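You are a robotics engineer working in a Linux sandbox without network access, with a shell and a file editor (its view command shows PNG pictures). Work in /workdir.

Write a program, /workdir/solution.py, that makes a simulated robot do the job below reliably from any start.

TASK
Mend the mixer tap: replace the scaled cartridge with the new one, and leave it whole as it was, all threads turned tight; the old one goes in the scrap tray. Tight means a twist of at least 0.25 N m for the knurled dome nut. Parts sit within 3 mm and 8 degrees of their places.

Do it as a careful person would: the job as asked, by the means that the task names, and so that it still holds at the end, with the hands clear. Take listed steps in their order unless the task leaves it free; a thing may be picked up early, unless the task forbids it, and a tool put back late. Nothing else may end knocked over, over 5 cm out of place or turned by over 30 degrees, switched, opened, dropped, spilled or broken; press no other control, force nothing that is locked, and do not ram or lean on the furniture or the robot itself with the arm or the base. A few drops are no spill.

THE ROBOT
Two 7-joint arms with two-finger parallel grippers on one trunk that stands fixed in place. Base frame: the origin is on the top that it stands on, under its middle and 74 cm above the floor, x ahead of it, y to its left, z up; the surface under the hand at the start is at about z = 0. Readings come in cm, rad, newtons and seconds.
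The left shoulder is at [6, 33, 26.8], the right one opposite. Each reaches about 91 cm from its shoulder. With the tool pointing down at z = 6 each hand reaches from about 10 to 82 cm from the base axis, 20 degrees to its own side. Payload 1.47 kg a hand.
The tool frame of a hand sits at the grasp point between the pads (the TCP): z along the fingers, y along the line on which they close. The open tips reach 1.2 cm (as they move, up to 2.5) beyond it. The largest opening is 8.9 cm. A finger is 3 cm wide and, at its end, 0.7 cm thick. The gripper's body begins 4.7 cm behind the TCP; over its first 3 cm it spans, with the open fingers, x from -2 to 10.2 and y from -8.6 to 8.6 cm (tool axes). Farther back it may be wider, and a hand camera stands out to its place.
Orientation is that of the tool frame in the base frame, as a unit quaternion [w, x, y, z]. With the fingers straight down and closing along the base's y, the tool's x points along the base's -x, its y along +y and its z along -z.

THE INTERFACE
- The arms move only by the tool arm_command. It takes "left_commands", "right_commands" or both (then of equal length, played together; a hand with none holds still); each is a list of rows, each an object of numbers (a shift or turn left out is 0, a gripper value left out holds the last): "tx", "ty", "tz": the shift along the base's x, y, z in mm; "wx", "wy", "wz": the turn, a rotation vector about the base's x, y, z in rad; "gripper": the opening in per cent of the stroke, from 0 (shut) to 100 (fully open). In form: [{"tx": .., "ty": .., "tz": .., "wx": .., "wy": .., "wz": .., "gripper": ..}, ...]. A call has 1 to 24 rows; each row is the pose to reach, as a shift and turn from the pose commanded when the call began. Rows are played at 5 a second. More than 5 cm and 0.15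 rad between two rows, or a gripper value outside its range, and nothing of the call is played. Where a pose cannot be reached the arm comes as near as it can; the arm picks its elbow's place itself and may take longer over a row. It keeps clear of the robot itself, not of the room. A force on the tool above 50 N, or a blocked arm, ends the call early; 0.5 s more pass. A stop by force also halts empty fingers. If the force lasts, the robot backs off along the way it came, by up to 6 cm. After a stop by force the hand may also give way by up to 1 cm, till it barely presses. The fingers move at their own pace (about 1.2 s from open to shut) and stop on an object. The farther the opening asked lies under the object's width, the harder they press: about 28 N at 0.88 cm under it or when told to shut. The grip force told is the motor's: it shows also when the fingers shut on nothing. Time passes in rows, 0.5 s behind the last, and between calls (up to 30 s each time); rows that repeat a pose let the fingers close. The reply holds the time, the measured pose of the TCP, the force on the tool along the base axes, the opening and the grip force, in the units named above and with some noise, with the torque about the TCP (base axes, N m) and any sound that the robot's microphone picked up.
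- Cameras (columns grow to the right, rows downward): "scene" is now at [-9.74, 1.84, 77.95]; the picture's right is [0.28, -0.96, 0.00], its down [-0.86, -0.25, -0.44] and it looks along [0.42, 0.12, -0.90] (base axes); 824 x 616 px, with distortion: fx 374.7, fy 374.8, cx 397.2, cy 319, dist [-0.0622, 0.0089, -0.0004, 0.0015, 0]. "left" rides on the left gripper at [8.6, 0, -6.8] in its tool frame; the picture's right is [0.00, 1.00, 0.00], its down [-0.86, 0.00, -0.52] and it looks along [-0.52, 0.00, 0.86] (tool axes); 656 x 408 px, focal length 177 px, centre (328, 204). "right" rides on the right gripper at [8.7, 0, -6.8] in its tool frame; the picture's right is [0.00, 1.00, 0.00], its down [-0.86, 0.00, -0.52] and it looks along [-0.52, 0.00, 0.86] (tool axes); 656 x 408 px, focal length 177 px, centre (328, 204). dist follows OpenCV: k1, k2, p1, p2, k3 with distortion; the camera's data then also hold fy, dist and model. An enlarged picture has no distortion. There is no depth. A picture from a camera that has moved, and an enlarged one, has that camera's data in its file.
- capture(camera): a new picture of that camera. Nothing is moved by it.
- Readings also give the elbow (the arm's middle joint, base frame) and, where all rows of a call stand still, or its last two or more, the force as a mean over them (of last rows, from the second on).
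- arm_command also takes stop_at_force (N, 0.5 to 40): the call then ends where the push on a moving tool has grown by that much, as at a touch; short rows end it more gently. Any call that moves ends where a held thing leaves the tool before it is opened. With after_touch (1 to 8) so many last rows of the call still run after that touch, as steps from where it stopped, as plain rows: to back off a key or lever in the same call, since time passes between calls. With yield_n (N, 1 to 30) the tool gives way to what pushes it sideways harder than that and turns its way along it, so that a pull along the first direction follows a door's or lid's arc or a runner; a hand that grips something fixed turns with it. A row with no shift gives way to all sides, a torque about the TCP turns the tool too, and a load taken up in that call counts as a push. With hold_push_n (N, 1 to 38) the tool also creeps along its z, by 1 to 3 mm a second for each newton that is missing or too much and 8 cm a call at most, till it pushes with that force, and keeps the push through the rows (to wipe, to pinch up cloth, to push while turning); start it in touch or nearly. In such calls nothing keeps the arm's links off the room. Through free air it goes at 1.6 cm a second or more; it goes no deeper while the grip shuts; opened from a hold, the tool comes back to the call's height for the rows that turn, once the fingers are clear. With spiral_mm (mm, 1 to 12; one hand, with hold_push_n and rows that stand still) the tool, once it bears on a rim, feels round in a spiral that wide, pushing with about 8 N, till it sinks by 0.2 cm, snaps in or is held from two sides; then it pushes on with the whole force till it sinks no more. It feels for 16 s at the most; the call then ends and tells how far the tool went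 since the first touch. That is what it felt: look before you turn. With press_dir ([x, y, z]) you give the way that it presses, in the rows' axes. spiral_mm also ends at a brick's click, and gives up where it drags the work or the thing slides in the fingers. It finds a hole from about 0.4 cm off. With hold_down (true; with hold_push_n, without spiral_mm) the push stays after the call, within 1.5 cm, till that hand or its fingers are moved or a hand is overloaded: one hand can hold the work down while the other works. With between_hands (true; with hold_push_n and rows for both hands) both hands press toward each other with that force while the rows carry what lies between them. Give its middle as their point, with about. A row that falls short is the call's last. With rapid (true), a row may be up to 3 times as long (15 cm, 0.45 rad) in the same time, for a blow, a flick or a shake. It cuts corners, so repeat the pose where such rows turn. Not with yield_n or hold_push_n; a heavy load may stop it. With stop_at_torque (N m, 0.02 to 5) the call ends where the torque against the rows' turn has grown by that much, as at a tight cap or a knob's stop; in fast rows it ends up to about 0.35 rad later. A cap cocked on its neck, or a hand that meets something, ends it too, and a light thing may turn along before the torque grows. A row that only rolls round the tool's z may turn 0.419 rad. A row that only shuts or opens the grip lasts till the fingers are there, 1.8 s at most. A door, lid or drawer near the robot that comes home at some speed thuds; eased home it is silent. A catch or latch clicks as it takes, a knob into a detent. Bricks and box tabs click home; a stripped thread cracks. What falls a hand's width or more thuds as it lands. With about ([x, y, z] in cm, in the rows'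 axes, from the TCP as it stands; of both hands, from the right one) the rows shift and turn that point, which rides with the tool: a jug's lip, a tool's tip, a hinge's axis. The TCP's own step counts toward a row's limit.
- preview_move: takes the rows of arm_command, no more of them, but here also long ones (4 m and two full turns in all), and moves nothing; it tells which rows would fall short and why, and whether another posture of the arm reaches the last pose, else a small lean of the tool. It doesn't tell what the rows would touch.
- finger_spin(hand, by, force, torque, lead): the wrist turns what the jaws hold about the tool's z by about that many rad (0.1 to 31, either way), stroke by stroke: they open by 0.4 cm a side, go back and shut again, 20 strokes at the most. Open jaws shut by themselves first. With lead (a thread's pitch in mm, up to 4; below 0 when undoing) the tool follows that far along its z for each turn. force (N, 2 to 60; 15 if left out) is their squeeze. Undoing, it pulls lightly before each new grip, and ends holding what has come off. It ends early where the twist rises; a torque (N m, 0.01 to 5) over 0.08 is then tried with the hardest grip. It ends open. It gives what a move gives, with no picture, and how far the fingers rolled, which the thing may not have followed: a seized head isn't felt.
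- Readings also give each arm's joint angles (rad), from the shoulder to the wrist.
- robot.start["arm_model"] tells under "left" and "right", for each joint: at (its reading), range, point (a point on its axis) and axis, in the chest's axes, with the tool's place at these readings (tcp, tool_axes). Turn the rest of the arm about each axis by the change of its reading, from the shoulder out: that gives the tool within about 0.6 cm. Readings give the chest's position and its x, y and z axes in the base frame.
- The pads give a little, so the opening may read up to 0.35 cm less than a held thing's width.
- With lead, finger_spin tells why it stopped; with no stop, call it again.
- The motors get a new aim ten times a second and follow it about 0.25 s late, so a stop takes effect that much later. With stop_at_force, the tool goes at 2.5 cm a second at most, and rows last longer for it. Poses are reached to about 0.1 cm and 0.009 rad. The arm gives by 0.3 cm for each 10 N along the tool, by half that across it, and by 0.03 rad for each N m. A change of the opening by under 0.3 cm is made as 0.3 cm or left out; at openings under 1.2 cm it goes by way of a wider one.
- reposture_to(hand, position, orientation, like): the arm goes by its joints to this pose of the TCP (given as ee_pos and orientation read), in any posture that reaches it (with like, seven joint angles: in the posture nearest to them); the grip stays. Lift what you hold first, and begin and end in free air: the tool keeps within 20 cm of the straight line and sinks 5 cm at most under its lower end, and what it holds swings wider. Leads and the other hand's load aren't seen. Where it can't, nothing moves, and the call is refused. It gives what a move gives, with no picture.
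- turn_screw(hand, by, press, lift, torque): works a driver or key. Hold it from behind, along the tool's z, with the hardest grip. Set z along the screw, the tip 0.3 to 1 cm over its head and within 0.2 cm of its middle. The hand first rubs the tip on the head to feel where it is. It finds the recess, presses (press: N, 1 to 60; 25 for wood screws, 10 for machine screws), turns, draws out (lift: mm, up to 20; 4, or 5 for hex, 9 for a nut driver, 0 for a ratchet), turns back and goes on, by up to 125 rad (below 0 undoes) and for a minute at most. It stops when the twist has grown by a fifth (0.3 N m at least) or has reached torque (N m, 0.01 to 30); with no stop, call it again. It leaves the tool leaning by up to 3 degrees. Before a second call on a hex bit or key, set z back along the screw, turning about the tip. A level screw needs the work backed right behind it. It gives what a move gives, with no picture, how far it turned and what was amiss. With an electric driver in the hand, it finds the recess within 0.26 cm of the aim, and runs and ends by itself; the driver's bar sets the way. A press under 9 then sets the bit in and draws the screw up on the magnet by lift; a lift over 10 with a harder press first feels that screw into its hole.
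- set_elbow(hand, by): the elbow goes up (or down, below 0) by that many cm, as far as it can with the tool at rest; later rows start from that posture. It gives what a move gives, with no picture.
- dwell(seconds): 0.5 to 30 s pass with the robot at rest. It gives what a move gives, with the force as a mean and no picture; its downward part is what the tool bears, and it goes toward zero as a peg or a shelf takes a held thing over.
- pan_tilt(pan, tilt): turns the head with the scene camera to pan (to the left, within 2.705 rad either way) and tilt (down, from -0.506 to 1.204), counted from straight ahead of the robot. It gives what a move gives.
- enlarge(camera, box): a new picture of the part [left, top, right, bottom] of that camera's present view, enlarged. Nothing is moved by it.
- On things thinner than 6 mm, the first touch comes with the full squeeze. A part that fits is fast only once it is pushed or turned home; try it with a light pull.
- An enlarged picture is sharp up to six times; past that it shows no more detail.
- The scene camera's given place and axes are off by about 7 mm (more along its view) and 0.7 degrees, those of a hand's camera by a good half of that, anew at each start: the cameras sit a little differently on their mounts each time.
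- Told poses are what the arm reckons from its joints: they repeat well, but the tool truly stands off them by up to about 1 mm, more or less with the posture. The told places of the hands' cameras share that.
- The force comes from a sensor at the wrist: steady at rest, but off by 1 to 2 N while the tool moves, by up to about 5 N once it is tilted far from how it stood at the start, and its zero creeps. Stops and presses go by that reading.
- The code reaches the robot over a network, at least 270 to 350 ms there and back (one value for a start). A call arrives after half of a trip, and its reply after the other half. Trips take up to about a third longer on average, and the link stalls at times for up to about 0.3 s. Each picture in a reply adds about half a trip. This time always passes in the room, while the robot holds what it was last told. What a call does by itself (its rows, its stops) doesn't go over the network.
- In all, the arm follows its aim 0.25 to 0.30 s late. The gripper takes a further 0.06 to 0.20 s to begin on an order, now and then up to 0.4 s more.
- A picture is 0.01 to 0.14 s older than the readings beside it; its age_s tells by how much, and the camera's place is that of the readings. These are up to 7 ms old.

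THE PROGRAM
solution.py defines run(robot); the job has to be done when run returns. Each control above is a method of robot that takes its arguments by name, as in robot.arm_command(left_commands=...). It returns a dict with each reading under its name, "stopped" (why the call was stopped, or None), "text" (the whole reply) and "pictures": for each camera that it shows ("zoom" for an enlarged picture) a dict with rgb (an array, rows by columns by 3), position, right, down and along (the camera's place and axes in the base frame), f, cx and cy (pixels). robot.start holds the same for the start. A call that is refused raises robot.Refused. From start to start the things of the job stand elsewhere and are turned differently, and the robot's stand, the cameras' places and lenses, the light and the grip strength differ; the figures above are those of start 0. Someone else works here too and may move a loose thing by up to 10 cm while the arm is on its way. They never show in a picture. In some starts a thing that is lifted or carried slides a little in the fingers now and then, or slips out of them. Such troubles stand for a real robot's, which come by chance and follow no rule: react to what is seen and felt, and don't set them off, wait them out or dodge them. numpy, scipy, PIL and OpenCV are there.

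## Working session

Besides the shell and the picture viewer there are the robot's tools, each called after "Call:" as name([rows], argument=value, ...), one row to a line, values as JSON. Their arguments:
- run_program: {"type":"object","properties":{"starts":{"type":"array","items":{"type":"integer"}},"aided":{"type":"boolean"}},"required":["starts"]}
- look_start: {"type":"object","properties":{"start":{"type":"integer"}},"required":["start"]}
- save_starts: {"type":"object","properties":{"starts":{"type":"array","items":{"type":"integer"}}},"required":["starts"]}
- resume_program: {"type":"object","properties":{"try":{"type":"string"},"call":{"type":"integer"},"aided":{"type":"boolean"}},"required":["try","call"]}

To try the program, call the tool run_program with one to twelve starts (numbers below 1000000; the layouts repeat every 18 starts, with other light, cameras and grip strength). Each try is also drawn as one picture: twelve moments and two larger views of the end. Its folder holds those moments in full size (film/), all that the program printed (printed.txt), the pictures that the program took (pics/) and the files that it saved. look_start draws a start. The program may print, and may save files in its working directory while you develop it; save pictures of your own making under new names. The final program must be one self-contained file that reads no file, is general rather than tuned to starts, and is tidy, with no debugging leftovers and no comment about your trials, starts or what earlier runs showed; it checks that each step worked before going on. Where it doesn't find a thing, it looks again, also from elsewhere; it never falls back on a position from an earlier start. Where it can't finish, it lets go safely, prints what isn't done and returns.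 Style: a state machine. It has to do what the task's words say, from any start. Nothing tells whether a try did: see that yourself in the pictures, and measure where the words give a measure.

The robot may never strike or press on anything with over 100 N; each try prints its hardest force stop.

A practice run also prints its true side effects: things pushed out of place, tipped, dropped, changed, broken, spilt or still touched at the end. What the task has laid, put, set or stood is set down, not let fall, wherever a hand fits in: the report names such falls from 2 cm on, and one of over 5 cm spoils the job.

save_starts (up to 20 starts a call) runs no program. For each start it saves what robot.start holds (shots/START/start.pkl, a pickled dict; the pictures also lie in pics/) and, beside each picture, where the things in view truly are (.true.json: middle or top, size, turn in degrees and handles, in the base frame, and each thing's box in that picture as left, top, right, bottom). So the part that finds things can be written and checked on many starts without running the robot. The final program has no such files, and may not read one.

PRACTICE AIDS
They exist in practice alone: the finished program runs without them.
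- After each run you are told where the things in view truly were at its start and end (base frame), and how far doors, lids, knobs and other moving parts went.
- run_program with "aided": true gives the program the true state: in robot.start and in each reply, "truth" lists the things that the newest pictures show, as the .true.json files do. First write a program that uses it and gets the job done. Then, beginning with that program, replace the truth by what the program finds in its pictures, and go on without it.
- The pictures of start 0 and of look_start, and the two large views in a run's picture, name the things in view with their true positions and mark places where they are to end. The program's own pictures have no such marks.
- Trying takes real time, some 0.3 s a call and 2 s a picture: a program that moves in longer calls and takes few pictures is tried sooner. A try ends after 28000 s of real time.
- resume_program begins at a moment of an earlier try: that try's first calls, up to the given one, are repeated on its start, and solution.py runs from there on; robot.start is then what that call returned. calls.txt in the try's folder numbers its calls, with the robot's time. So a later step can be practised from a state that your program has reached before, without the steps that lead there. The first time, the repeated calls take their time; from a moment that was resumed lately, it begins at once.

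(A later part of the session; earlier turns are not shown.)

```bash
cd /workdir; cat src/e_plan.py src/f_eyes.py
```

```text
# ---------------------------------------------------------------- grips

HOVER = 4.5
SPARE_OPENING = 1.8
MOST_LEAN = 1.15


class Grip(NamedTuple):
    """A way to hold a part: the tool's pose in its frame. A square grip is the one for fitting it to the tap."""

    tool: np.ndarray
    width: float
    cost: float = 0.0
    square: bool = False


def grips_at(centre, width, costs, fits=False, frame=np.eye(4)):
    """Grips from all sides on a place of a part; costs are by the turn of the closing line, in degrees."""
    grips = []
    for (yaw, cost), pitch in itertools.product(costs.items(), np.arange(-180, 180, 7.5)):
        towards = shift(*centre) @ frame @ turn(z=np.radians(yaw)) @ DOWN @ turn(y=np.radians(pitch))
        for aside, depth, extra in ((0, 1.0, 0), (0, 0.55, 0.7), (-0.8, 0.55, 1.5), (0.8, 0.55, 1.5)):
            grips.append(Grip(towards @ shift(x=aside, z=depth - tip_reach(width)), width, cost + extra,
                              fits and pitch == 0 and extra == 0 and cost < 2))
    return grips


def cartridge_grips():
    return (grips_at((0, 0, 5.5), 1.0, {90: 0, -90: 0, 0: 0.6, 180: 0.6}, fits=True)
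            + grips_at((0, 0, 1.5), 3.5, dict.fromkeys(range(0, 360, 30), 3.0)))


GRIPS = {"lever": grips_at((0, 0, 1.35), 3.8, {yaw: min(3.0, 0.05 * abs(abs(yaw) - 90)) for yaw in range(-180, 180, 15)},
                           fits=True)
         + grips_at((0, -3.9, 2.6), 2.1, {90: 4.0, -90: 4.0})
         + grips_at((0, -3.9, 2.6), 0.65, {90: 4.0, -90: 4.0}, frame=turn(y=np.pi / 2)),
         "nut": grips_at((0, 0, 1.35), 5.25, dict.fromkeys(range(0, 360, 15), 0.0), fits=True),
         "old": cartridge_grips()}
GRIPS["new"] = GRIPS["old"]


def lean_of(tool):
    return np.arccos(np.clip(-tool[..., 2, 2], -1.0, 1.0))


def clears_ground(tools, width, level=0.0):
    """Whether the hand stays off the ground at some poses, both open and shut on a width."""
    balls = np.r_[finger_balls(width), finger_balls(width + SPARE_OPENING), PALM_BALLS + [0, 0, 0, 0.5]]
    return (tools[..., 2, :3] @ balls[:, :3].T + tools[..., 2, 3:] - balls[:, 3]).min(-1) > level + 0.2


def fits_round(name, grip):
    """Whether the hand can come to a grip and shut with nothing but its pads touching the part."""
    coming = [moved_balls(shift(z=-back), hand_balls(grip.width + SPARE_OPENING)) for back in (0, 1.2, 2.4, 3.6)]
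    balls = moved_balls(grip.tool, np.vstack(coming + [finger_balls(grip.width + 0.4)]))
    return SHAPES[name].gap(balls[:, :3], balls[:, 3]) > 0


def stance(name, grip):
    """The most upright pose in which a part can be set on the ground with a grip, or None."""
    axis, angle = unit(np.cross(grip.tool[:3, 2], [0, 0, -1.0])), lean_of(grip.tool)
    for tilt in np.arange(max(0.0, angle - MOST_LEAN), angle + 0.05, 0.05):
        pose = SHAPES[name].grounded(turn(*axis * tilt))
        if clears_ground(pose @ grip.tool, grip.width):
            return pose
    return None


def level_stance(name, pose):
    """The pose on the ground, upright or lying, that is nearest to a pose."""
    axis = unit(np.cross(pose[:3, 2], [0, 0, 1.0]))
    return SHAPES[name].grounded(turn(*axis * wrapped(tilt_of(pose), np.pi / 2)) @ pose)


# ---------------------------------------------------------------- the room

class Misfit(NamedTuple):
    aside: float
    up: float
    tilt: float
    yaw: float

    def within(self, up):
        return self.aside < 0.28 and self.up < up and self.tilt < 0.07 + 0.1 * up and abs(self.yaw) < 0.11


class Room:
    """What is known of the table and of the things on it, and where a hand may go."""

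    def __init__(self, arms):
        self.arms, self.mat, self.poses, self.last_seen = arms, Mat(), {}, {}

    def set_tap(self, pose):
        """Notes the pose of the tap while it is still whole."""
        self.poses["tap"] = pose
        self.poses.update({name: self.seat(name) for name in ("old", "nut", "lever")})

    def other(self, arm):
        return next(each for each in self.arms if each is not arm)

    def seat(self, name):
        return self.poses["tap"] @ shift(z=SEAT_HEIGHT[name])

    def over_tap(self, pose, aside=2):
        return "tap" in self.poses and pose[2, 3] > 7 and np.hypot(*(pose - self.poses["tap"])[:2, 3]) < aside

    def on_tap(self, name):
        return self.over_tap(self.poses[name])

    def misfit(self, name):
        """How far a part on the tap is from its seat: aside, up, tilted and turned."""
        pose = inverse(self.seat(name)) @ self.poses[name]
        return Misfit(np.hypot(*pose[:2, 3]), pose[2, 3], tilt_of(pose), wrapped(yaw_of(pose), PERIOD[name]))

    def in_tray(self, name):
        middle = carry(inverse(self.poses["tray"]) @ self.poses[name], SHAPES[name].middle)
        return bool((np.abs(middle) < [5.5, 4.5, 4.5]).all())

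    def ground(self, places, name):
        """Some places where a thing may lie: for a part they are raised on the tap's plate and in the tray."""
        places = np.array(places, float) * [1, 1, 0]
        for base, half, level in (("tap", (7, 6), PLATE_TOP), ("tray", (6, 5), TRAY_FLOOR)):
            if name in PARTS and base in self.poses:
                places[(np.abs(carry(inverse(self.poses[base]), places)[:, :2]) < half).all(1), 2] = level
        return places

    def hider(self, *skip, without=None):
        """A test of which points the robot (without one arm) and the things (but some) hide from a view."""
        poses = {**self.poses, **{arm.held: arm.load_pose for arm in self.arms if arm.held}}
        things = [(SHAPES[name], inverse(pose), -1.5 if name == "leaflet" else 0.0)
                  for name, pose in poses.items() if name not in skip]
        robot = np.vstack([arm.foot if arm is without else arm.balls() for arm in self.arms])

        def hidden(view, points):
            balls = robot[np.linalg.norm(robot[:, :3] - view.eye, axis=1) > robot[:, 3] + 1.5]
            rays, centres = points - view.eye, balls[:, :3] - view.eye
            lengths = np.linalg.norm(rays, axis=1, keepdims=True)
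            ahead = rays @ centres.T / lengths
            misses = (centres ** 2).sum(1) - ahead ** 2 + (ahead - np.clip(ahead, 0, lengths)) ** 2
            covers = [(misses < balls[:, 3] ** 2).any(1)] + [solid.entry(view.eye, points) < 1 for solid in CAMERA_MAST]
            covers += [shape.hides(carry(into, view.eye), carry(into, points), depth) for shape, into, depth in things]
            return np.any(covers, axis=0)

        return hidden

    def gap(self, balls, skip=()):
        """The least distance of some balls from the things, and from the wall behind the table."""
        points, radii = balls[:, :3], balls[:, 3]
        gaps = [SHAPES[name].gap(carry(inverse(pose), points), radii)
                for name, pose in self.poses.items() if name not in skip]
        return min(gaps + [(self.mat.room_ahead(points) - radii).min()])

    def robot_gap(self, arm, balls):
        """The least distance of some balls at the end of one arm from the rest of the robot."""
        others = np.vstack([each.foot if each is arm else each.balls() for each in self.arms])
        return min([ball_gap(balls, others)] + [(solid.distance(balls[:, :3]) - balls[:, 3]).min() for solid in CAMERA_MAST])

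    def strain(self, arm, tool, opening, skip=()):
        """How awkward a pose of the hand is, from 0 up; None where it is out of reach or touches something."""
        fingers, palm = moved_balls(tool, finger_balls(opening)), moved_balls(tool, PALM_BALLS)
        gap = min(self.gap(fingers, skip), self.gap(palm) - 0.5)
        own = self.robot_gap(arm, np.r_[fingers, palm])
        if gap < 0.2 or own < -0.8:
            return None
        joints = arm.posture(tool)
        if joints is None or self.gap(arm.link_balls(joints)) < 0.5:
            return None
        return (max(0, 2.5 - gap) + 0.5 * max(0, 5 - own) + 3 * max(0, abs(joints[6]) - 2.0) + 0.15 * abs(joints[6])
                + 8 * max(0, joints[3] - 2.9) + 4 * max(0, 1.35 - joints[3]))

    def path(self, arm, goal, opening):
        """The poses up and round the arm's foot to over a goal, as low as is clear, and those down to it; or None."""
        start, balls, ends = arm.aim, arm.end_balls(opening), []
        for tool, near in ((start, -arm.sense * arm.reading("joint angles")[6]), (goal, 0.0)):
            reach, bearing = arm.polar(tool[:3, 3])
            roll = near + wrapped(yaw_of(tool) - bearing - near)
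            ends.append((np.array([reach, bearing, roll]), inverse(standing(*tool[:3, 3], yaw_of(tool))) @ tool))
        (first, first_lean), (last, last_lean) = ends
        length = np.hypot(last[0] - first[0], (last[1] - first[1]) * max(first[0], last[0]))
        angle = abs(last[1:].sum() - first[1:].sum()) + apart(first_lean, last_lean)[1]
        level = []
        for share in np.linspace(0, 1, 2 + int(max(length / 3.0, angle / 0.13))):
            reach, bearing, roll = first + share * (last - first)
            x, y = arm.shoulder[:2] + reach * np.array([np.cos(bearing), np.sin(bearing)])
            level.append(standing(x, y, 0, bearing + roll) @ blend(first_lean, last_lean, share))

        def swept(poses):
            return np.vstack([moved_balls(pose, balls) for pose in poses])

        at_ends = min(0.5, self.gap(swept([start, goal])) - 0.05)
        own_at_ends = min(0.0, self.robot_gap(arm, swept([start, goal])) - 0.05)
        sweep = swept(level)
        lowest = (8.0 if length > 4 else 3.0) - (sweep[:, 2] - sweep[:, 3]).min()
        for height in np.arange(max(start[2, 3], goal[2, 3], lowest), 47.0, 1.5):
            raised = sweep + [0, 0, height, 0]
            if self.gap(raised) > min(2.0, max(at_ends, 0.3 * length)) and self.robot_gap(arm, raised) > own_at_ends:
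                across = [shift(z=height) @ pose for pose in level]
                up, down = straight(start, across[0]), straight(across[-1], goal)
                return (up + across[1:], down) if self.gap(swept(up + down)) >= at_ends else None
        return None

    def retreats(self, arm, places):
        """High poses of a hand with their postures, those first at which the arm is far from the air over some places."""
        def crowding(joints):
            balls = arm.balls_at(STROKE, *joints)[len(arm.foot):]
            balls = balls[balls[:, 3] > 3]
            gaps = np.linalg.norm(balls[:, None, :2] - np.array(places)[:, :2], axis=2) - balls[:, 3:]
            return np.exp(-gaps / 6).max(1).sum() + 0.05 * abs(joints[2]) + 10 * (self.gap(balls) < 3)

        options = []
        for reach, bearing in itertools.product((26, 36), np.radians(np.arange(-120, 121, 15))):
            tool = standing(*arm.shoulder[:2], 38, bearing) @ shift(x=reach) @ DOWN
            strain = self.strain(arm, tool, STROKE)
            if strain is not None:
                postures = (arm.posture(tool, swivel) for swivel in (0, -0.6, 0.6, -1.2, 1.2))
                joints = min((each for each in postures if each is not None), key=crowding)
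                outside = self.mat.margin(place_of(tool)) == 0
                options.append((strain + 10 * crowding(joints) + 2 * outside + 0.02 * apart(tool, arm.aim)[0], (tool, joints)))
        return cheapest(options)

    def free_spots(self, arm, name):
        """Places on the bare mat where an arm can stand a part and take it up again, roomy and near the tap first."""
        tap = place_of(self.poses["tap"])
        places, options, spots = self.mat.places(2.0, tap, 50), [], []
        for place, margin in zip(places, self.mat.margin(places)):
            reach = arm.polar(place)[0]
            if place[0] > 10 and 24 < reach < 60:
                column = np.array([[*place[:2], 2, 3.0], [*place[:2], 9, 4.5], [*place[:2], 16, 6.0]])
                gap = min(self.gap(column, [name]), self.robot_gap(arm, column) - 2, margin - 5)
                cost = 0.1 * np.linalg.norm(place - tap) + 0.6 * max(0, 6 - gap) + 0.2 * max(0, 30 - reach)
                options.append((cost if gap > 0 else None, place))
        for place in cheapest(options):
            if all(np.linalg.norm(place - spot) > 3.5 for spot in spots):
                spots.append(place)
        return spots

    def tray_spots(self):
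        return carry(self.poses["tray"], sorted(grid((0, -1.7, 1.7, -3.4, 3.4), (0, -2.4, 2.4), [TRAY_FLOOR]).tolist(),
                                                key=lambda spot: np.hypot(*spot[:2])))

    def placings(self, arm, name, grip, pose, spots, room):
        """The ways to set a part down on some spots in a stance, with some room round it, as (strain, pose)."""
        hand_yaw = yaw_of(pose @ grip.tool)
        for spot in spots:
            bearing = arm.polar(spot)[1]
            options = []
            for roll in np.radians([0, 30, -30, 60, -60, 90, -90, 120, -120, 145, -145]):
                placed = standing(*spot, bearing + roll - hand_yaw) @ pose
                outline = moved_balls(placed, SHAPES[name].balls)
                outline[:, 2] = np.maximum(outline[:, 2], 1.5)
                if min(self.gap(outline, [name]), self.robot_gap(arm, outline)) > room:
                    strain = self.strain(arm, placed @ grip.tool, grip.width + SPARE_OPENING, [name])
                    if strain is not None and arm.posture(shift(z=6) @ placed @ grip.tool) is not None:
                        options.append((strain, placed))
                if len(options) == 3:
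                    break
            yield from sorted(options, key=lambda option: option[0])

    def seatings(self, arm, name, grip):
        """The ways to fit a part to the tap with a grip, as (strain, pose)."""
        seats = [self.seat(name) @ turn(z=angle) for angle in ALIKE_TURNS[name]]
        for seat in sorted(seats, key=lambda seat: abs(arm.roll(seat @ grip.tool))):
            strain = self.strain(arm, seat @ grip.tool, grip.width + SPARE_OPENING, PARTS)
            if strain is not None:
                yield strain, seat

    def grips(self, arm, name, rate):
        """The grips by which an arm can take a part, the best first; rate(grip) is a further cost, or None."""
        pose, grips = self.poses[name], GRIPS[name]
        tools, widths = pose @ np.array([grip.tool for grip in grips]), np.array([grip.width for grip in grips])
        usable = (lean_of(tools) < MOST_LEAN) & (np.abs(tools[:, 2, 1]) < 0.3 + np.sin(tilt_of(pose)) * self.on_tap(name))
        if name in ("old", "new") and tilt_of(pose) > 0.8:
            usable &= widths > 2
        for width in np.unique(widths):
            usable[widths == width] &= clears_ground(tools[widths == width], width)

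        def access(grip):
            tool = pose @ grip.tool
            if not fits_round(name, grip) or arm.posture(tool @ shift(z=-HOVER)) is None:
                return None
            return self.strain(arm, tool, grip.width + SPARE_OPENING, [name])

        return cheapest_by_stages(((grips[i].cost + 3 * lean_of(tools[i]) + 2 * abs(tools[i, 2, 1]), grips[i])
                                   for i in np.flatnonzero(usable)), rate, access)


# ---------------------------------------------------------------- seeing

CAMERAS = ("scene", "left", "right")
SEARCH_STEP = {"leaflet": 2.0, "whole": 1.0, "tray": 1.0}
MISTAKEN_TURNS = {"old": range(30, 180, 30), "new": range(30, 180, 30), "tray": [90]}
CREDIBLE, CERTAIN = 0.45, 0.7


class Sighting(NamedTuple):
    merit: float
    pose: np.ndarray


class Eyes:
    """Takes pictures and measures the things in them."""

    def __init__(self, link, room):
        self.link, self.room = link, room
        self.arms = {arm.side: arm for arm in room.arms}
        self.first = dict(link.pictures)
        self.mounts = {side: inverse(arm.pose) @ camera_pose(self.first[side]) for side, arm in self.arms.items()}
        self.corrections = dict.fromkeys(CAMERAS, np.eye(4))
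        self.calibrated = set()

    def wide(self, camera):
        if camera not in self.link.pictures:
            self.link.pictures[camera] = self.link.call("capture", camera=camera)["pictures"][camera]
        return View(self.link.pictures[camera], self.corrections[camera])

    def foreseen(self, side, tool):
        """The geometry of a hand camera's view with the tool at a pose."""
        return View(self.first[side], self.corrections[side], tool @ self.mounts[side])

    def close_up(self, camera, points, margin):
        """An enlarged view of some points with a margin round them."""
        view = self.wide(camera) if camera == "scene" else self.foreseen(camera, self.arms[camera].pose)
        pixels = np.clip(view.project(points), 0, view.size)
        spans = np.ptp(pixels, axis=0) / 2 + margin * view.scale(points.mean(0))
        half = view.size * np.clip((spans / view.size).max(), 1 / 12, 0.5)
        if half[0] > 0.4 * view.size[0]:
            return self.wide(camera)
        centre = np.clip((pixels.max(0) + pixels.min(0)) / 2, half, view.size - half)
        reply = self.link.call("enlarge", camera=camera, box=np.r_[centre - half, centre + half].tolist())
        return View(reply["pictures"]["zoom"], self.corrections[camera])

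    def examine(self, name, camera, guess):
        """What a close-up shows of a thing near a guess."""
        view = self.close_up(camera, carry(guess, SHAPES[name].corners), 2.0)
        sight = self.on_the_tap if name in PARTS and self.room.over_tap(guess) else self.on_the_table
        merit, pose = sight(name, view, guess)
        alike = [pose @ turn(z=angle) for angle in ALIKE_TURNS.get(name, [0])]
        return Sighting(merit, min(alike, key=lambda each: apart(each, guess)[1]))

    def on_the_table(self, name, view, guess):
        shape, step, hidden = SHAPES[name], SEARCH_STEP.get(name, 0.5), self.room.hider(name)
        search = Search(view, shape, hidden)

        def merit(fit):
            return fit.support * search.tint(fit.pose)[0]

        offsets = step * np.arange(-4, 5)
        places = self.room.ground(carry(guess, shape.middle) + grid(offsets, offsets, [0]), name)
        starts = [pose for _, pose in search.best_in(RESTS[name], places, step)]
        level = (0.8 * step, 0.8 * step, 0.2 if name in ("whole", "leaflet") else 0.06, 0.01, 0.01, 0.1)
        fit = best_fit(shape, view, starts, [level], hidden, merit)
        starts = [fit.pose @ turn(z=np.radians(angle)) for angle in (0, *MISTAKEN_TURNS.get(name, ()))]
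        fit = best_fit(shape, view, starts, [level] + [(0.4, 0.4, 0.3, 0.15, 0.15, 0.1)] * (name in PARTS), hidden, merit)
        return Sighting(merit(fit), fit.pose)

    def on_the_tap(self, name, view, guess):
        def merit(fit):
            return fit.support ** 2 * min(1.0, fit.count / 50)

        slack = 0.02 if view.scale(place_of(guess)) > 20 else 0.5
        turns = {"lever": (0, -25, 25), "nut": [0]}.get(name, (0, 45, 90, 135))
        starts = [self.room.seat(name) @ standing(0, 0, height, np.radians(angle))
                  for height in np.arange(0, 3.1, 0.75) for angle in turns]
        spreads = [(slack, slack, 0.35, 0, 0, 0.15), (0.2, 0.2, 0.2, 0.05, 0.05, 0.1), (0.4, 0.4, 0.4, 0.2, 0.2, 0.1)]
        fit = best_fit(SHAPES[name], view, starts, spreads, self.room.hider(name), merit)
        return Sighting(merit(fit), fit.pose)

    def seek(self, name, near, duds):
        """The best sighting of a thing in the present views of all cameras, but not at some poses that were duds.

        Near is where the thing was last, or None.
        """
        def new(pose, others):
            return all(np.linalg.norm(np.ptp([carry(each, SHAPES[name].middle) for each in (pose, other)], axis=0)) > 3
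                       for other in others)

        step, guesses = SEARCH_STEP.get(name, 0.5), []
        places = self.room.ground(self.room.mat.places(step), name)
        places = places[np.all([np.linalg.norm(places - arm.foot[0, :3], axis=1) > 8 for arm in self.room.arms], axis=0)]
        if name in PARTS and near is not None and self.room.over_tap(near, 8):
            guesses += [(-2.0, (side, self.room.seat(name))) for side in self.calibrated]
        for camera in CAMERAS:
            search = Search(self.wide(camera), SHAPES[name], self.room.hider(name))
            trust = 0.1 * (camera in self.calibrated) - 0.05 * (camera == "scene")
            guesses += [(-score - trust, (camera, pose))
                        for score, pose in search.guesses(RESTS[name], places, step, 5) if score > 0.25]
        best, examined = Sighting(0.0, np.eye(4)), {camera: list(duds) for camera in CAMERAS}
        for camera, pose in itertools.islice((each for each in cheapest(guesses) if new(each[1], examined[each[0]])), 4):
            best = max(best, self.examine(name, camera, pose), key=lambda sighting: sighting.merit)
            examined[camera].append(pose)
            if best.merit > CERTAIN:
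                break
        return best

    def shows_mat(self, side, points):
        """Whether a hand's camera sees the mat at those of some points that it can see."""
        view = self.wide(side)
        pixels = view.project(points)
        seen = view.shows(pixels) & ~self.room.hider()(view, points)
        return (view.sample(view.colours["green"], pixels)[seen] < 0.5).sum() < 0.12 * len(points)

    def measure_load(self, arm):
        """Measures how a part lies between the fingers; tells whether that could be seen."""
        name = arm.held
        view = self.close_up(arm.side, carry(arm.load_pose, SHAPES[name].corners), 1.5)
        tool = view.told @ inverse(self.mounts[arm.side])
        twist = 0.03 if name == "lever" else 0.0
        spreads = [(0.04, 0.02, 0.3, 0, 0.005, twist), (0.25, 0.04, 0.25, 0.01, 0.08, twist),
                   (0.5, 0.04, 0.5, 0.02, 0.25, twist)]
        fit = best_fit(SHAPES[name], view, [tool @ inverse(arm.hold.tool)], spreads, self.room.hider(name),
                       lambda fit: fit.support, tool @ shift(z=1.3))
        if fit.support > CREDIBLE:
            arm.hold = arm.hold._replace(tool=inverse(fit.pose) @ tool)
        return fit.support > CREDIBLE

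    def calibrate(self, side, shape, shots):
        """Finds the error of a camera's mount from some (view, hider) of the tap, and gives the tap's pose."""
        first = standing(*self.room.poses["tap"][:2, 3], 0, yaw_of(self.room.poses["tap"]))
        poses = [Fit(shape, view, first, (1.0, 1.0, 0.5, 0.01, 0.01, 0.04), hidden).pose for view, hidden in shots]
        errors, spread = np.zeros(10), np.array([0.4, 0.4, 0.4, 0.01, 0.01, 0.01, 2.0, 2.0, 0.03, 0.1])

        def misses(trial):
            for trace in traces:
                trace.view.correct(shift(*trial[:3]) @ turn(*trial[3:6]))
            return np.concatenate([(trace.offsets(first @ standing(*trial[6:])) - targets) * weights * 4 / trace.noise
                                   for trace, (targets, weights) in zip(traces, matches)] + [trial / spread])

        for slack in (0.1, 0.08, 0.04):
            traces = [Trace(view, shape, pose, hidden, 4 * slack) for (view, hidden), pose in zip(shots, poses)]
            matches = [trace.nearest(np.zeros(len(trace.points)), slack) for trace in traces]
            errors = least_squares(misses, errors, x_scale=spread, loss="soft_l1").x
            misses(errors)
            poses = [first @ standing(*errors[6:])] * len(shots)
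        if ramp(np.concatenate([weights for _, weights in matches]), 0.2, 0.5).mean() < 0.55:
            raise Setback("the views of the tap do not agree")
        self.corrections[side] = shift(*errors[:3]) @ turn(*errors[3:6])
        self.calibrated.add(side)
        return poses[0]
```

```bash
cd /workdir; cat src/g_hands.py
```

```text
# ---------------------------------------------------------------- handling

TRIES = 12
MOST_PUSH = 40.0
GIVE = 0.013


class Hands:
    """What the arms can do: go about, look for things, take parts, set them down and press them."""

    def __init__(self, link, room, eyes):
        self.link, self.room, self.eyes = link, room, eyes
        self.main = room.arms[0]

    # going about

    def check(self, arm, stopped=None):
        """Raises a setback where the load has gone or a move met something."""
        if arm.held and (arm.opening < arm.hold.width - 0.55 or "left the tool" in (stopped or "")):
            name = arm.held
            self.link.call("dwell", seconds=2.0)
            if arm.opening < 0.4:
                self.room.last_seen[name], arm.held, arm.hold = arm.load_pose, None, None
                raise Setback(f"the {NAMES[name]} slipped out of the fingers")
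            arm.hold = arm.hold._replace(width=arm.opening, square=False)
            raise Setback(f"the {NAMES[name]} shifted in the fingers")
        if stopped:
            raise Setback(f"a move was stopped: {stopped}")

    def move(self, arm, goal, step=3.0, **options):
        self.check(arm, arm.line(goal, step, **options))

    def feel(self, arm, goal, force, step=0.3):
        """Moves slowly toward a pose; tells whether something was met on the way."""
        stopped = arm.line(goal, step, stop_at_force=force)
        met = "as much as was asked" in (stopped or "")
        self.check(arm, None if met else stopped)
        return met

    def settle(self, arm, joints=None):
        gap = self.room.gap(moved_balls(arm.aim, arm.end_balls(arm.opening)))
        arm.settle(np.clip(gap / 2, 0.15, 1.5), joints)
        self.check(arm)

    def travel(self, arm, goal, opening=None, then=()):
        """Takes a hand to a pose, if there is a clear way and it can then go on to some more poses."""
        legs = self.room.path(arm, goal, max(arm.opening, opening or 0))
        if legs is None or not arm.can_follow([*legs[0], *legs[1], *then]):
            return False
        for leg in legs:
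            self.check(arm, arm.play(leg, opening))
            self.settle(arm)
        if apart(arm.pose, goal)[0] > 0.5:
            raise Setback("the arm fell short of its goal")
        return True

    def travel_to_any(self, arm, goals, opening=None):
        return any(self.travel(arm, goal, opening) for goal in itertools.islice(goals, TRIES))

    def retire(self, arm, places):
        """Takes an arm up and out of the way of work at some places."""
        for tool, joints in self.room.retreats(arm, places)[:TRIES]:
            if self.travel(arm, tool, STROKE):
                self.settle(arm, joints)
                return

    # looking

    def go_look(self, arm, points, rolls, stand):
        """Brings a hand's camera to where it sees some points, at one of some rolls and near a stand from them."""
        centre, hidden = points.mean(0) * [1, 1, 0], self.room.hider(without=arm)
        options = []
        for (rank, roll), change in itertools.product(enumerate(rolls), grid((0, -6, 6, 14), (0, -6, 6), (0, 4, 9))):
            tool = standing(*centre, arm.polar(centre)[1] + roll) @ shift(*stand + change) @ DOWN
            strain = self.room.strain(arm, tool, STROKE)
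            if strain is not None and self.room.gap(moved_balls(tool, hand_balls(STROKE))) > 3:
                view = self.eyes.foreseen(arm.side, tool)
                seen = view.shows(view.project(points), 15) & ~hidden(view, points)
                options.append((strain + 8 * (1 - seen.mean()) + 0.2 * rank + 0.15 * np.linalg.norm(change), tool))
        return self.travel_to_any(arm, cheapest(options), STROKE)

    def outlooks(self, near):
        """Moves the cameras to one outlook after another, at first round a pose if there is one."""
        yield
        height = 28 if {"tap", "leaflet"} <= self.room.poses.keys() else 36
        other = self.room.other(self.main)
        areas = [] if near is None else [(self.main, place_of(near))]
        areas += [(arm, arm.shoulder + circle(32, count=6)[i]) for i in (0, 1, -1) for arm in (self.main, other)]
        for arm, centre in areas:
            self.link.call("pan_tilt", pan=float(np.arctan2(centre[1], centre[0] + 10)), tilt=1.1)
            for roll in (0.0, 2.0, -2.0):
                points = self.room.ground(centre + np.r_[circle(8, count=8), circle(16, count=8)], "tap")
                if self.go_look(arm, points + [0, 0, 1.5], roll + np.array([0, 0.4, -0.4]), np.array([10, 0, height])):
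                    if height > 30:
                        self.room.mat.add(self.eyes.wide(arm.side))
                    yield
            if arm is other:
                self.retire(arm, [self.main.shoulder + [25, 0, 0], [25, 0, 0]])

    def inspect(self, name, pose, height):
        """What the working hand's camera shows of a thing near a pose, from a good place at some height."""
        self.room.poses[name], points = pose, carry(pose, SHAPES[name].points[::4])
        try:
            self.go_look(self.main, points, np.radians([0, 45, -45, 90, -90, 135, -135]), np.array([6, 0, height]))
        finally:
            self.room.last_seen[name] = self.room.poses.pop(name)
        return self.eyes.examine(name, self.main.side, pose)

    def search(self, name, near):
        """Looks for a thing everywhere and from many places; a calibrated camera has to confirm what the others see."""
        duds = []
        for count, _ in enumerate(self.outlooks(near)):
            sighting = self.eyes.seek(name, near, duds)
            if self.main.side in self.eyes.calibrated and sighting.merit > 0.8 * CREDIBLE:
                closer = self.inspect(name, sighting.pose, 22)
                if closer.merit > CREDIBLE:
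                    return closer.pose
                if sighting.merit > CERTAIN:
                    return sighting.pose
                duds.append(sighting.pose)
            elif sighting.merit > max(CREDIBLE, 0.6 - 0.05 * count):
                return sighting.pose
        raise Impasse(f"the {NAMES[name]} is nowhere to be seen")

    def find(self, name, arm=None):
        """Measures a thing with an arm's camera where it should be, or else searches for it."""
        room = self.room
        expected = room.last_seen[name] = room.poses.pop(name, room.last_seen.get(name))
        sighting = self.eyes.examine(name, arm.side, expected) if arm else Sighting(0.0, expected)
        room.poses[name] = sighting.pose if sighting.merit > CREDIBLE else self.search(name, expected)

    def look_at(self, name, height):
        """Takes the working hand to a good view of a thing, and measures it anew."""
        expected = self.room.poses[name]
        sighting = self.inspect(name, expected, height)
        self.room.poses[name] = sighting.pose if sighting.merit > CREDIBLE else self.search(name, expected)

    def calibrate(self, arm, name):
        """Looks at the tap from all round with an arm's camera to learn how that is mounted; gives the tap's pose."""
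        tap, shots = self.room.poses["tap"], []
        points = carry(tap, SHAPES[name].points[::3])
        for roll, stand in ((-1.9, (-2, 4, 23)), (-0.6, (5, -4, 25)), (0.6, (-2, -4, 23)), (1.9, (5, 4, 25))):
            if self.go_look(arm, points, roll + np.array([0, 0.3, -0.3, 0.6, -0.6]), np.array(stand)):
                hidden = self.room.hider(*("tap", *PARTS) if name == "whole" else ["tap"])
                for area in (circle(8, 1.0), circle(3, SHAPES[name].corners[:, 2].max() - 1.5)):
                    shots.append((self.eyes.close_up(arm.side, carry(tap, area), 1.5), hidden))
        if len(shots) < 4:
            raise Setback("the tap cannot be seen from enough sides")
        return self.eyes.calibrate(arm.side, SHAPES[name], shots)

    # taking

    def take(self, arm, name, rate):
        """Grips a part in the way that rates best, after a last look at it; tells whether there was a way."""
        for _ in range(5):
            expected = self.room.poses[name]
            for grip in itertools.islice(self.room.grips(arm, name, rate), TRIES):
                tool = expected @ grip.tool
                if self.travel(arm, tool @ shift(z=-HOVER), grip.width + SPARE_OPENING, then=[tool]):
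                    break
            else:
                return False
            if not self.room.on_tap(name) or self.room.misfit(name).aside > 1e-6:
                self.find(name, arm)
            distance, angle = apart(tool, self.room.poses[name] @ grip.tool)
            if distance < 0.6 and angle < 0.15 and apart(arm.aim, tool)[0] < HOVER + 1:
                self.close_on(arm, name, grip)
                return True
        raise Setback(f"the {NAMES[name]} is not where it was seen")

    def close_on(self, arm, name, grip):
        tool = self.room.poses[name] @ grip.tool
        self.move(arm, tool @ shift(z=-HOVER))
        met = self.feel(arm, tool, 6, step=1.0) and apart(arm.pose, tool)[0] > 0.25
        if not met:
            arm.grip(0)
        self.room.last_seen[name] = self.room.poses.pop(name)
        if met or abs(arm.opening - grip.width) > 0.4:
            arm.grip(grip.width + SPARE_OPENING)
            self.move(arm, tool @ shift(z=-HOVER))
            raise Setback(f"the fingers missed the {NAMES[name]}")
        arm.held, arm.hold = name, grip

    def lift(self, arm):
        """Raises the load, gently while it is on the tap."""
        name, pose = arm.held, arm.load_pose
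        rise = CLEAR_HEIGHT[name] + 0.5 - pose[2, 3] if self.room.over_tap(pose) else 0.0
        if rise > 0 and self.feel(arm, shift(z=rise) @ arm.aim, 10 if name == "nut" else MOST_PUSH):
            raise Setback(f"the {NAMES[name]} does not come off")
        self.move(arm, shift(z=1.0 if rise > 0 else 2.5) @ arm.aim, 1.0)

    # setting down

    def bring_over(self, arm, poses, height):
        """Carries the load to some height over the first of some poses that can be reached, and gives that pose."""
        for pose in itertools.islice(poses, TRIES):
            tool = pose @ arm.hold.tool
            if self.travel(arm, shift(z=height) @ tool, then=[tool]):
                return pose
        raise Setback(f"there is no way to bring the {NAMES[arm.held]} to its place")

    def lower(self, arm, pose, free):
        """Lowers the load to a pose till it touches, by feel from some height on; gives the height that is left."""
        self.eyes.measure_load(arm)
        tool = pose @ arm.hold.tool
        self.move(arm, shift(z=max(free, arm.aim[2, 3] - tool[2, 3])) @ tool)
        self.move(arm, shift(z=free) @ tool)
        self.feel(arm, shift(z=-1.0) @ tool, 4)
        return arm.pose[2, 3] - tool[2, 3]

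    def release(self, arm):
        """Opens the fingers and draws the hand back."""
        name, opening = arm.held, arm.opening + SPARE_OPENING
        self.room.poses[name], arm.held, arm.hold = arm.load_pose, None, None
        arm.grip(opening)
        self.move(arm, arm.aim @ shift(z=-HOVER), 1.5)

    def set_down(self, arm, pose):
        name = arm.held
        if self.lower(arm, pose, 1.2) > 0.8:
            raise Setback(f"something is in the way of the {NAMES[name]}")
        self.release(arm)
        self.find(name, arm)

    def park(self, arm):
        """Stands the load, as upright as its grip allows, on a bare place where the working hand can take it."""
        name, grip = arm.held, arm.hold
        pose = stance(name, grip)
        pose = level_stance(name, arm.load_pose) if pose is None else pose
        spots = self.room.free_spots(self.main, name)
        for _ in range(4):
            placed = self.bring_over(arm, (each for _, each in self.room.placings(arm, name, grip, pose, spots, 2.5)), 7.5)
            under = carry(placed, SHAPES[name].corners[::3]) * [1, 1, 0]
            if self.eyes.shows_mat(arm.side, (under[:, None] + circle(1.5, count=4)).reshape(-1, 3)):
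                self.set_down(arm, placed)
                return
            spots = [spot for spot in spots if np.linalg.norm(spot[:2] - placed[:2, 3]) > 10]
        raise Setback(f"there is no bare place for the {NAMES[name]}")

    # getting a part into the right grip

    def fetch(self, name, rate):
        """Takes a part up in the working hand, after standing it elsewhere or otherwise as long as no grip rates."""
        for _ in range(6):
            if self.take(self.main, name, rate):
                self.lift(self.main)
                return
            self.rearrange(name)
        raise Setback(f"the {NAMES[name]} cannot be got into the right grip")

    def rearrange(self, name):
        def rate(grip):
            pose = stance(name, grip)
            return None if pose is None else 8 * tilt_of(pose) + 4 * carry(pose, SHAPES[name].middle)[2]

        if self.take(self.main, name, rate):
            self.lift(self.main)
            self.park(self.main)
            return
        other = self.room.other(self.main)
        places = [place_of(self.room.poses[each]) for each in ("tap", name)]
        self.retire(self.main, places)
        try:
            if other.side not in self.eyes.calibrated:
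                self.calibrate(other, "tap")
            if not self.take(other, name, rate):
                raise Setback(f"the {NAMES[name]} lies where no hand can take it")
            self.lift(other)
            self.park(other)
        finally:
            if not other.held:
                self.retire(other, [place_of(pose) for pose in self.room.poses.values()])

    # pressing

    def press(self, arm, enough):
        """Pushes down step by step, giving way sideways, till enough(push) holds or the push is as hard as is safe."""
        zero, felt = arm.force_at_rest(), np.zeros(3)
        for _ in range(30):
            if enough(felt[2]) or felt[2] > MOST_PUSH:
                break
            sink = np.clip(0.03 * (MOST_PUSH + 2 - felt[2]), 0.05, 0.25 if arm.held else 0.12)
            self.check(arm, arm.play([shift(*GIVE * felt[:2], -sink) @ arm.aim] * 3))
            felt = arm.force - zero
        self.check(arm, arm.play([arm.pose] * 3))


# ---------------------------------------------------------------- turning the nut

PITCH, THREAD_LENGTH = 0.15, 0.6
MOST_TURNING = 45.0
SNUG_TWIST, ENOUGH_TWIST, FULL_TWIST = 0.1, 0.32, 0.42


class Strokes:
    """Turns the nut in the working hand by rolls of the wrist, following its thread, with a new grip for each roll."""

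    def __init__(self, hands, way):
        self.hands, self.arm, self.way = hands, hands.main, way
        self.axis, self.opening, self.done, self.turned = self.arm.aim, self.arm.opening + 1.1, 0.0, 0.0
        self.first, self.last = -self.room_to_roll(-way), self.room_to_roll(way)

    def room_to_roll(self, way):
        arm, room, tools = self.arm, self.hands.room, []
        for roll in way * np.arange(0.2, 5.5, 0.2):
            tool = self.axis @ turn(z=-roll)
            if (abs(arm.roll(self.axis) + roll) > 2.7 or room.strain(arm, tool, self.opening) is None
                    or room.robot_gap(arm, moved_balls(tool, finger_balls(self.opening))) < 1.7):
                break
            tools.append(tool)
        while tools and not arm.can_follow(tools):
            del tools[-2:]
        return 0.2 * max(0, len(tools) - 1)

    def pose(self, done, turned):
        """The tool's pose when a stroke has gone so far, and the nut has been turned by so much in all."""
        rise = min(THREAD_LENGTH, turned * PITCH / (2 * np.pi))
        return shift(z=self.way * rise) @ self.axis @ turn(z=-self.way * done)

    def roll(self, goal, step, **options):
        """Rolls the wrist to a place in the stroke, with the nut if it is held; tells whether the twist stopped it."""
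        if self.last - self.first < 0.55:
            raise Setback("the hand has no room to turn the dome nut")
        held, middle = bool(self.arm.held), (self.first + self.last) / 2
        gains = np.linspace(0, goal - self.done, 2 + int(abs(goal - self.done) / step))[1:]
        stopped = self.arm.play([self.pose(self.done + gain, self.turned + held * gain) for gain in gains], **options)
        done = middle + wrapped(self.way * (yaw_of(self.arm.aim) - yaw_of(self.axis)) - middle)
        self.done, self.turned = done, self.turned + held * (done - self.done)
        if stopped == "out of reach":
            self.first, self.last = (self.first, done - 0.25) if gains[0] > 0 else (done + 0.25, self.last)
            return self.roll(np.clip(done, self.first, self.last), step)
        twisted = "torque grew" in (stopped or "")
        self.hands.check(self.arm, None if twisted else stopped)
        return twisted

    def grip_anew(self):
        arm, room, grip = self.arm, self.hands.room, self.arm.hold
        room.poses["nut"], arm.held, arm.hold = arm.load_pose, None, None
        arm.grip(self.opening)
        self.roll(self.first, 0.4)
        arm.grip(0)
        room.last_seen["nut"], arm.held, arm.hold = room.poses.pop("nut"), "nut", grip

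    def undo(self):
        """Turns till a light pull, free of any side load, lifts the nut; tells whether it came to that."""
        arm = self.arm
        while self.turned < MOST_TURNING:
            self.roll(self.last, 0.4)
            self.hands.move(arm, shift(*GIVE * arm.force_at_rest()[:2]) @ arm.aim)
            if not self.hands.feel(arm, shift(z=1.0) @ arm.aim, 8, step=0.1):
                return True
            self.hands.move(arm, self.pose(self.done, self.turned))
            self.grip_anew()
        return False

    def tighten(self):
        """Runs the nut down, then turns on in small steps till it is tight; gives the twist that it withstood."""
        zero = np.median([self.twist_at(self.done) for _ in range(3)])
        while self.turned < MOST_TURNING:
            twisted = self.roll(self.last, 0.07, stop_at_torque=0.2)
            if self.done > self.last - 0.35:
                self.grip_anew()
            elif twisted:
                twists = []
                while len(twists) < 3 or (SNUG_TWIST < np.median(twists[-3:]) < FULL_TWIST and len(twists) < 11):
                    twists.append(self.twist_at(self.done + 0.03) - zero)
                if (twist := np.median(twists[-5:] if len(twists) == 11 else twists[-3:])) > ENOUGH_TWIST:
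                    return twist
        return 0.0

    def twist_at(self, goal):
        self.roll(goal, 0.1)
        return self.arm.reading("moment")[2]
```

```bash
cd /workdir; cat src/h_job.py; cat dev/hooks.py; cat dev/build.sh dev/pr.sh
```

```text
# ---------------------------------------------------------------- the job

MOST_VISITS = 7
STEPS = {"survey": "finding the things", "measure_tap": "measuring the tap", "remove_lever": "taking the lever off",
         "remove_nut": "undoing the dome nut", "scrap_old": "putting the scaled cartridge in the tray",
         "fit_cartridge": "fitting the new cartridge", "fit_nut": "setting the dome nut on",
         "tighten_nut": "tightening the dome nut", "fit_lever": "setting the lever on",
         "latch_lever": "pressing the lever home", "inspect": "the last look"}


class Job:
    """A state machine: each state is a method that does one step, checks it and names the next state."""

    def __init__(self, robot):
        self.link = Link(robot)
        self.room = Room([Arm(self.link, side) for side in ("right", "left")])
        self.eyes = Eyes(self.link, self.room)
        self.hands = Hands(self.link, self.room, self.eyes)
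        self.mended = False

    @property
    def arm(self):
        return self.hands.main

    def run(self):
        state, visits, shaken = "survey", Counter(), False
        while state != "done" and visits[state] < MOST_VISITS:
            visits[state] += 1
            try:
                if shaken:
                    self.take_stock()
                state, shaken = getattr(self, state)(), False
            except Setback as setback:
                print(f"Setback in {STEPS[state]}: {setback}.")
                shaken = True
            except Impasse as impasse:
                print(f"Giving up in {STEPS[state]}: {impasse}.")
                break
        self.withdraw()
        if state == "done":
            print("The tap is mended.")
        else:
            print("Not done:", "; ".join(list(STEPS.values())[list(STEPS).index(state):]))

    def empty(self, arm):
        """Lets go of a part where it sits on the tap, else sets it down on the mat."""
        pose = arm.load_pose
        if self.room.over_tap(pose) and pose[2, 3] < SEAT_HEIGHT[arm.held] + 0.8:
            self.hands.release(arm)
        else:
            self.hands.lift(arm)
            self.hands.park(arm)

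    def take_stock(self):
        """After a setback: empties the hands and finds the things that have gone."""
        for arm in self.room.arms:
            if arm.held:
                self.empty(arm)
        for name in (*PARTS, "tray") if "tap" in self.room.poses else ():
            if name not in self.room.poses:
                self.hands.find(name)

    def withdraw(self):
        """Leaves both hands empty and clear of the things."""
        for arm in self.room.arms:
            try:
                if arm.held:
                    self.empty(arm)
            except (Setback, Impasse):
                if arm.held:
                    arm.line(shift(z=-arm.aim[2, 3]) @ arm.aim, 0.5, stop_at_force=4)
                    arm.held = None
                    arm.grip(arm.opening + SPARE_OPENING)
            if arm.aim[2, 3] < 30:
                arm.line(shift(z=30 - arm.aim[2, 3]) @ arm.aim, stop_at_force=10)

    def fetch_to_fit(self, name):
        """Takes a part in a grip with which it can be fitted, holds it over the tap and lowers it till it touches."""
        def rate(grip):
            return next(self.room.seatings(self.arm, name, grip), [None])[0] if grip.square else None

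        self.hands.fetch(name, rate)
        rim = CLEAR_HEIGHT[name] - SEAT_HEIGHT[name]
        seats = (seat for _, seat in self.room.seatings(self.arm, name, self.arm.hold))
        seat = self.hands.bring_over(self.arm, seats, rim + 1.5)
        return self.hands.lower(self.arm, seat, rim + 0.6)

    def height_left(self, name):
        return self.arm.load_pose[2, 3] - SEAT_HEIGHT[name]

    def feel_for_hole(self):
        stopped = self.arm.play([self.arm.aim] * 3, hold_push_n=8, spiral_mm=3)
        self.hands.check(self.arm, stopped if "left the tool" in (stopped or "") else None)

    def let_go_and_look(self, name):
        self.hands.release(self.arm)
        self.hands.find(name, self.arm)

    def sits(self, name, up):
        return self.room.on_tap(name) and self.room.misfit(name).within(up)

    # the states

    def survey(self):
        room = self.room
        for camera in CAMERAS:
            room.mat.add(self.eyes.wide(camera))
        for name in ("leaflet", "whole", "tray", "new"):
            if name not in room.poses:
                self.hands.find(name)
        room.set_tap(room.poses.pop("whole"))
        return "measure_tap"

    def measure_tap(self):
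        room = self.room
        work = [place_of(room.poses[name]) for name in ("tap", "tap", "tap", "tray", "new")]
        self.hands.main, idle = sorted(room.arms, key=lambda arm: sum(
            max(0, 25 - reach, reach - 58) + 0.01 * abs(reach - 40) for reach, _ in map(arm.polar, work)))
        self.hands.retire(idle, work)
        room.set_tap(self.hands.calibrate(self.arm, "whole"))
        self.hands.look_at("leaflet", 34)
        return "remove_lever"

    def remove_lever(self):
        if self.room.on_tap("lever"):
            self.hands.fetch("lever", lambda grip: 0.0 if grip.square else 10.0)
            self.hands.park(self.arm)
        return "remove_nut"

    def remove_nut(self):
        if self.room.on_tap("nut"):
            if not self.hands.take(self.arm, "nut", lambda grip: 0.0 if grip.square else None):
                raise Setback("the dome nut is out of reach")
            if not Strokes(self.hands, 1).undo():
                self.let_go_and_look("nut")
                raise Setback("the dome nut is still on its thread")
            self.hands.lift(self.arm)
            self.hands.park(self.arm)
        return "scrap_old"

    def scrap_old(self):
        room, arm = self.room, self.arm

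        def placings(grip):
            pose = level_stance("old", room.poses["old"] if "old" in room.poses else arm.load_pose)
            return room.placings(arm, "old", grip, pose, room.tray_spots(), 0.5)

        if not room.in_tray("old"):
            self.hands.fetch("old", lambda grip: next(placings(grip), [None])[0])
            for _ in range(3):
                tray = room.poses["tray"]
                pose = self.hands.bring_over(arm, (each for _, each in placings(arm.hold)), 7.5)
                sighting = self.eyes.examine("tray", arm.side, tray)
                if sighting.merit < CREDIBLE:
                    room.last_seen["tray"] = room.poses.pop("tray")
                    raise Setback("the scrap tray is not where it was")
                room.poses["tray"] = sighting.pose
                if apart(tray, sighting.pose)[0] < 0.5:
                    break
            self.hands.set_down(arm, pose)
            if not room.in_tray("old"):
                raise Setback("the scaled cartridge is not in the tray")
        return "inspect" if self.mended else "fit_cartridge"

    def fit_cartridge(self):
        if not self.sits("new", 0.2):
            if self.fetch_to_fit("new") > 2.6:
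                self.feel_for_hole()
            if self.height_left("new") > 2.6:
                raise Setback("the new cartridge does not find the bore")
            self.hands.press(self.arm, lambda push: push > 25 and self.height_left("new") < 0.15)
            self.let_go_and_look("new")
            if not self.sits("new", 0.2):
                raise Setback("the new cartridge is not down in its seat")
        return "fit_nut"

    def fit_nut(self):
        if not self.sits("nut", 0.8):
            if self.fetch_to_fit("nut") > 0.85:
                self.feel_for_hole()
            self.let_go_and_look("nut")
            if not self.sits("nut", 0.8):
                raise Setback("the dome nut does not sit square on its thread")
        return "tighten_nut"

    def tighten_nut(self):
        room = self.room
        room.poses["nut"] = shift(z=room.misfit("nut").up) @ room.seat("nut")
        if not self.hands.take(self.arm, "nut", lambda grip: 0.0 if grip.square else None):
            raise Setback("the dome nut is out of reach")
        twist = Strokes(self.hands, -1).tighten()
        self.let_go_and_look("nut")
        if twist < ENOUGH_TWIST or not self.sits("nut", 0.35):
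            print("The dome nut did not run down tight; it is taken off again.")
            return "remove_nut"
        print(f"The dome nut withstands {twist:.2f} N m.")
        return "fit_lever"

    def fit_lever(self):
        if not self.sits("lever", 0.6):
            if self.fetch_to_fit("lever") > 1.0:
                self.feel_for_hole()
            self.let_go_and_look("lever")
            if not self.sits("lever", 0.6):
                raise Setback("the lever does not sit on the stem")
        return "latch_lever"

    def latch_lever(self):
        room, arm = self.room, self.arm
        top = room.seat("lever") @ shift(z=2.56 + tip_reach(0))
        tools = cheapest((strain if strain is None else strain + abs(np.sin(yaw)), tool)
                         for yaw in np.radians(range(0, 360, 30)) for tool in [top @ turn(z=yaw) @ DOWN]
                         for strain in [room.strain(arm, tool, 0, ["lever"])])
        if not self.hands.travel_to_any(arm, [shift(z=2.5) @ tool for tool in tools]):
            raise Setback("the lever is out of reach")
        arm.grip(0)
        self.link.sounds.clear()
        if self.hands.feel(arm, shift(z=-3.0) @ arm.aim, 3):
            self.hands.press(arm, lambda push: self.link.heard("snap"))
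        self.hands.move(arm, shift(z=2.5) @ arm.aim)
        arm.grip(STROKE)
        self.hands.find("lever", arm)
        if not (self.link.heard("snap") or self.lever_holds()) or not self.sits("lever", 0.2):
            return "fit_lever"
        self.mended = True
        return "inspect"

    def lever_holds(self):
        """Tries the lever with a light pull."""
        if not self.hands.take(self.arm, "lever", lambda grip: 0.0 if grip.square else None):
            raise Setback("the lever is out of reach")
        start, zero = self.arm.aim, self.arm.force_at_rest()
        for rise in np.arange(0.04, 0.3, 0.04):
            self.arm.play([shift(z=rise) @ start] * 3)
            pull = zero[2] - self.arm.force[2]
            if pull > 3.5:
                break
        self.hands.feel(self.arm, start, 8, step=0.1)
        self.let_go_and_look("lever")
        return pull > 3.5 and not self.link.heard("pop")

    def inspect(self):
        self.hands.look_at("old", 22)
        sighting = self.eyes.examine("tray", self.arm.side, self.room.poses["tray"])
        if sighting.merit > CREDIBLE:
            self.room.poses["tray"] = sighting.pose
        return "done" if self.room.in_tray("old") else "scrap_old"


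def run(robot):
    Job(robot).run()


# ---- dev hooks
import pickle, traceback, time
np.set_printoptions(precision=2, suppress=True, linewidth=190, legacy='1.25')
LOG, TRUTH, NOW = [], {}, [0.0]
TN = {'lever': 'tap lever', 'nut': 'knurled dome nut', 'old': 'scaled cartridge', 'new': 'new cartridge', 'tray': 'scrap tray', 'leaflet': 'leaflet'}
def say(*a): print(f"[{len(LOG)} t{NOW[0]:.0f}]", *a)
def packed(r):
    return {**r, 'pictures': {k: {**p, 'rgb': cv2.imencode('.png', p['rgb'])[1]} for k, p in r['pictures'].items()}}
def note(r):
    NOW[0] = r.get('t', NOW[0])
    if r['pictures']:
        TRUTH.clear(); TRUTH.update({t['name']: t for t in r.get('truth', [])})
def off(name, P):
    t = TRUTH.get(TN.get(name))
    if P is None: return ''
    txt = f"at {place_of(P)} yaw {np.degrees(yaw_of(P)):.0f} tilt {np.degrees(tilt_of(P)):.0f}"
    if t is None: return txt
    c = carry(P, SHAPES[name].corners); mid = (c.min(0) + c.max(0)) / 2 if t.get('tilt', 0) > 3 else carry(P, SHAPES[name].middle)
    d = np.r_[mid[:2] - t['centre'][:2], c[:, 2].min() - t['foot_top_z'][0]]
    dy = np.degrees(wrapped(yaw_of(P) - np.radians(t['yaw']), PERIOD.get(name, np.pi)))
    return txt + f" | err {d} {dy:.0f}deg truetilt {t.get('tilt')}" + (' BAD' if np.abs(d).max() > 0.3 and name != 'leaflet' else '')
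def wrap(cls, name, after=None, before=None):
    old = getattr(cls, name)
    def new(s, *a, **k):
        if before: before(s, *a, **k)
        r = old(s, *a, **k)
        if after: after(r, s, *a, **k)
        return r
    setattr(cls, name, new)
def after_call(r, s, name, **a):
    LOG.append((name, a, packed(r))); note(r)
    if NOW[0] > 1500: raise RuntimeError('dev time cap')
    heard = [l for l in r['text'].splitlines() if l.startswith('heard')]
    side = a.get('hand') or ('left' if 'left_commands' in a else 'right')
    if name == 'preview_move' and 'fall short' in r['text']: say('   preview:', r['text'].splitlines()[0][:170])
    elif r.get('stopped') or heard:
        say('   ', name, side, 'stopped:', r.get('stopped'), heard, 'p', r.get(side + '_ee_pos'), 'F', r.get(side + '_ft_force'), 'w', r.get(side + '_grip_width'))
wrap(Link, 'call', after_call)
SEEN = []
def record(kind):
    def f(s, *a):
        SEEN.append((kind, len(LOG), [x.side if isinstance(x, Arm) else x for x in a], dict(s.room.poses), {x.side: (x.held, x.hold and tuple(x.hold)) for x in s.room.arms}, dict(s.corrections), list(s.link.pictures)))
    return f
for _n in ('examine', 'measure_load', 'seek'): wrap(Eyes, _n, before=record(_n))
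wrap(Eyes, 'examine', lambda r, s, n, c, g: say(f"  examine {n} {c} merit {r.merit:.2f}", off(n, r.pose)))
wrap(Eyes, 'seek', lambda r, s, n, g, d: say(f"  seek {n} merit {r.merit:.2f}"))
wrap(Eyes, 'measure_load', lambda r, s, a: say(f"  load {a.held} seen {r}", off(a.held, a.load_pose)))
wrap(Eyes, 'shows_mat', lambda r, s, *a: r or say("  NO MAT"))
wrap(Eyes, 'calibrate', lambda r, s, side, sh, shots: say(f"  calibrated {side} {len(shots)} tap {place_of(r)} {np.degrees(yaw_of(r)):.1f}", TRUTH.get(TN['nut'], {}).get('centre'), TRUTH.get(TN['lever'], {}).get('yaw'), place_of(s.corrections[side]), np.degrees(rotvec_of(s.corrections[side]))))
wrap(Hands, 'close_on', lambda r, s, a, n, g: say(f" {a.side} took {n} lean {np.degrees(lean_of(a.pose)):.0f} roll {a.roll(a.pose):.1f} w {a.opening} square {g.square}"))
wrap(Hands, 'lower', lambda r, s, a, p, f: say(f"  lowered {a.held} to {place_of(p)} left {r:.2f}"))
wrap(Hands, 'press', lambda r, s, a, e: say(f"  pressed to {place_of(a.pose)}"))
wrap(Strokes, 'roll', lambda r, s, g, step, **k: s.arm.held and say(f"   stroke done {s.done:.2f} of {s.first:.1f}..{s.last:.1f} turned {s.turned:.2f} M {s.arm.reading('moment')} F {s.arm.force} j {s.arm.reading('joint angles')[2::2]}"))
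for _n in [*STEPS, 'take_stock', 'withdraw']: wrap(Job, _n, before=lambda s, _n=_n: say('==', _n, f'cpu {time.process_time():.0f}'))
def run(robot):
    LOG.append(('start', {}, packed(robot.start))); note(robot.start)
    try: main(robot)
    except Exception: print(traceback.format_exc()[-1500:])
    finally:
        say('END', f'cpu {time.process_time():.0f}'); pickle.dump(LOG, open('log.pkl', 'wb')); pickle.dump(SEEN, open('seen.pkl', 'wb')); print('\n' * 1500)
def main(robot): Job(robot).run()
#!/bin/sh
# build.sh [extra dev files...]
cd /workdir; cat src/*.py "$@" > solution.py; python -m py_compile solution.py && rm -rf __pycache__
#!/bin/sh
# pr.sh RUNDIR [grep pattern]
grep -v '^$' /workdir/runs/$1/printed.txt | sed -e 's/stopped in row \([0-9]*\) ([a-z]* hand): /row \1: /' -e 's/the force on the tool changed by as much as was asked.*tool got/TOUCH/' -e 's/; the commanded pose is now the measured one//' -e 's/arm_command //' -e 's/ \[\] / /' | grep -E "${2:-.}" | cut -c1-200
```

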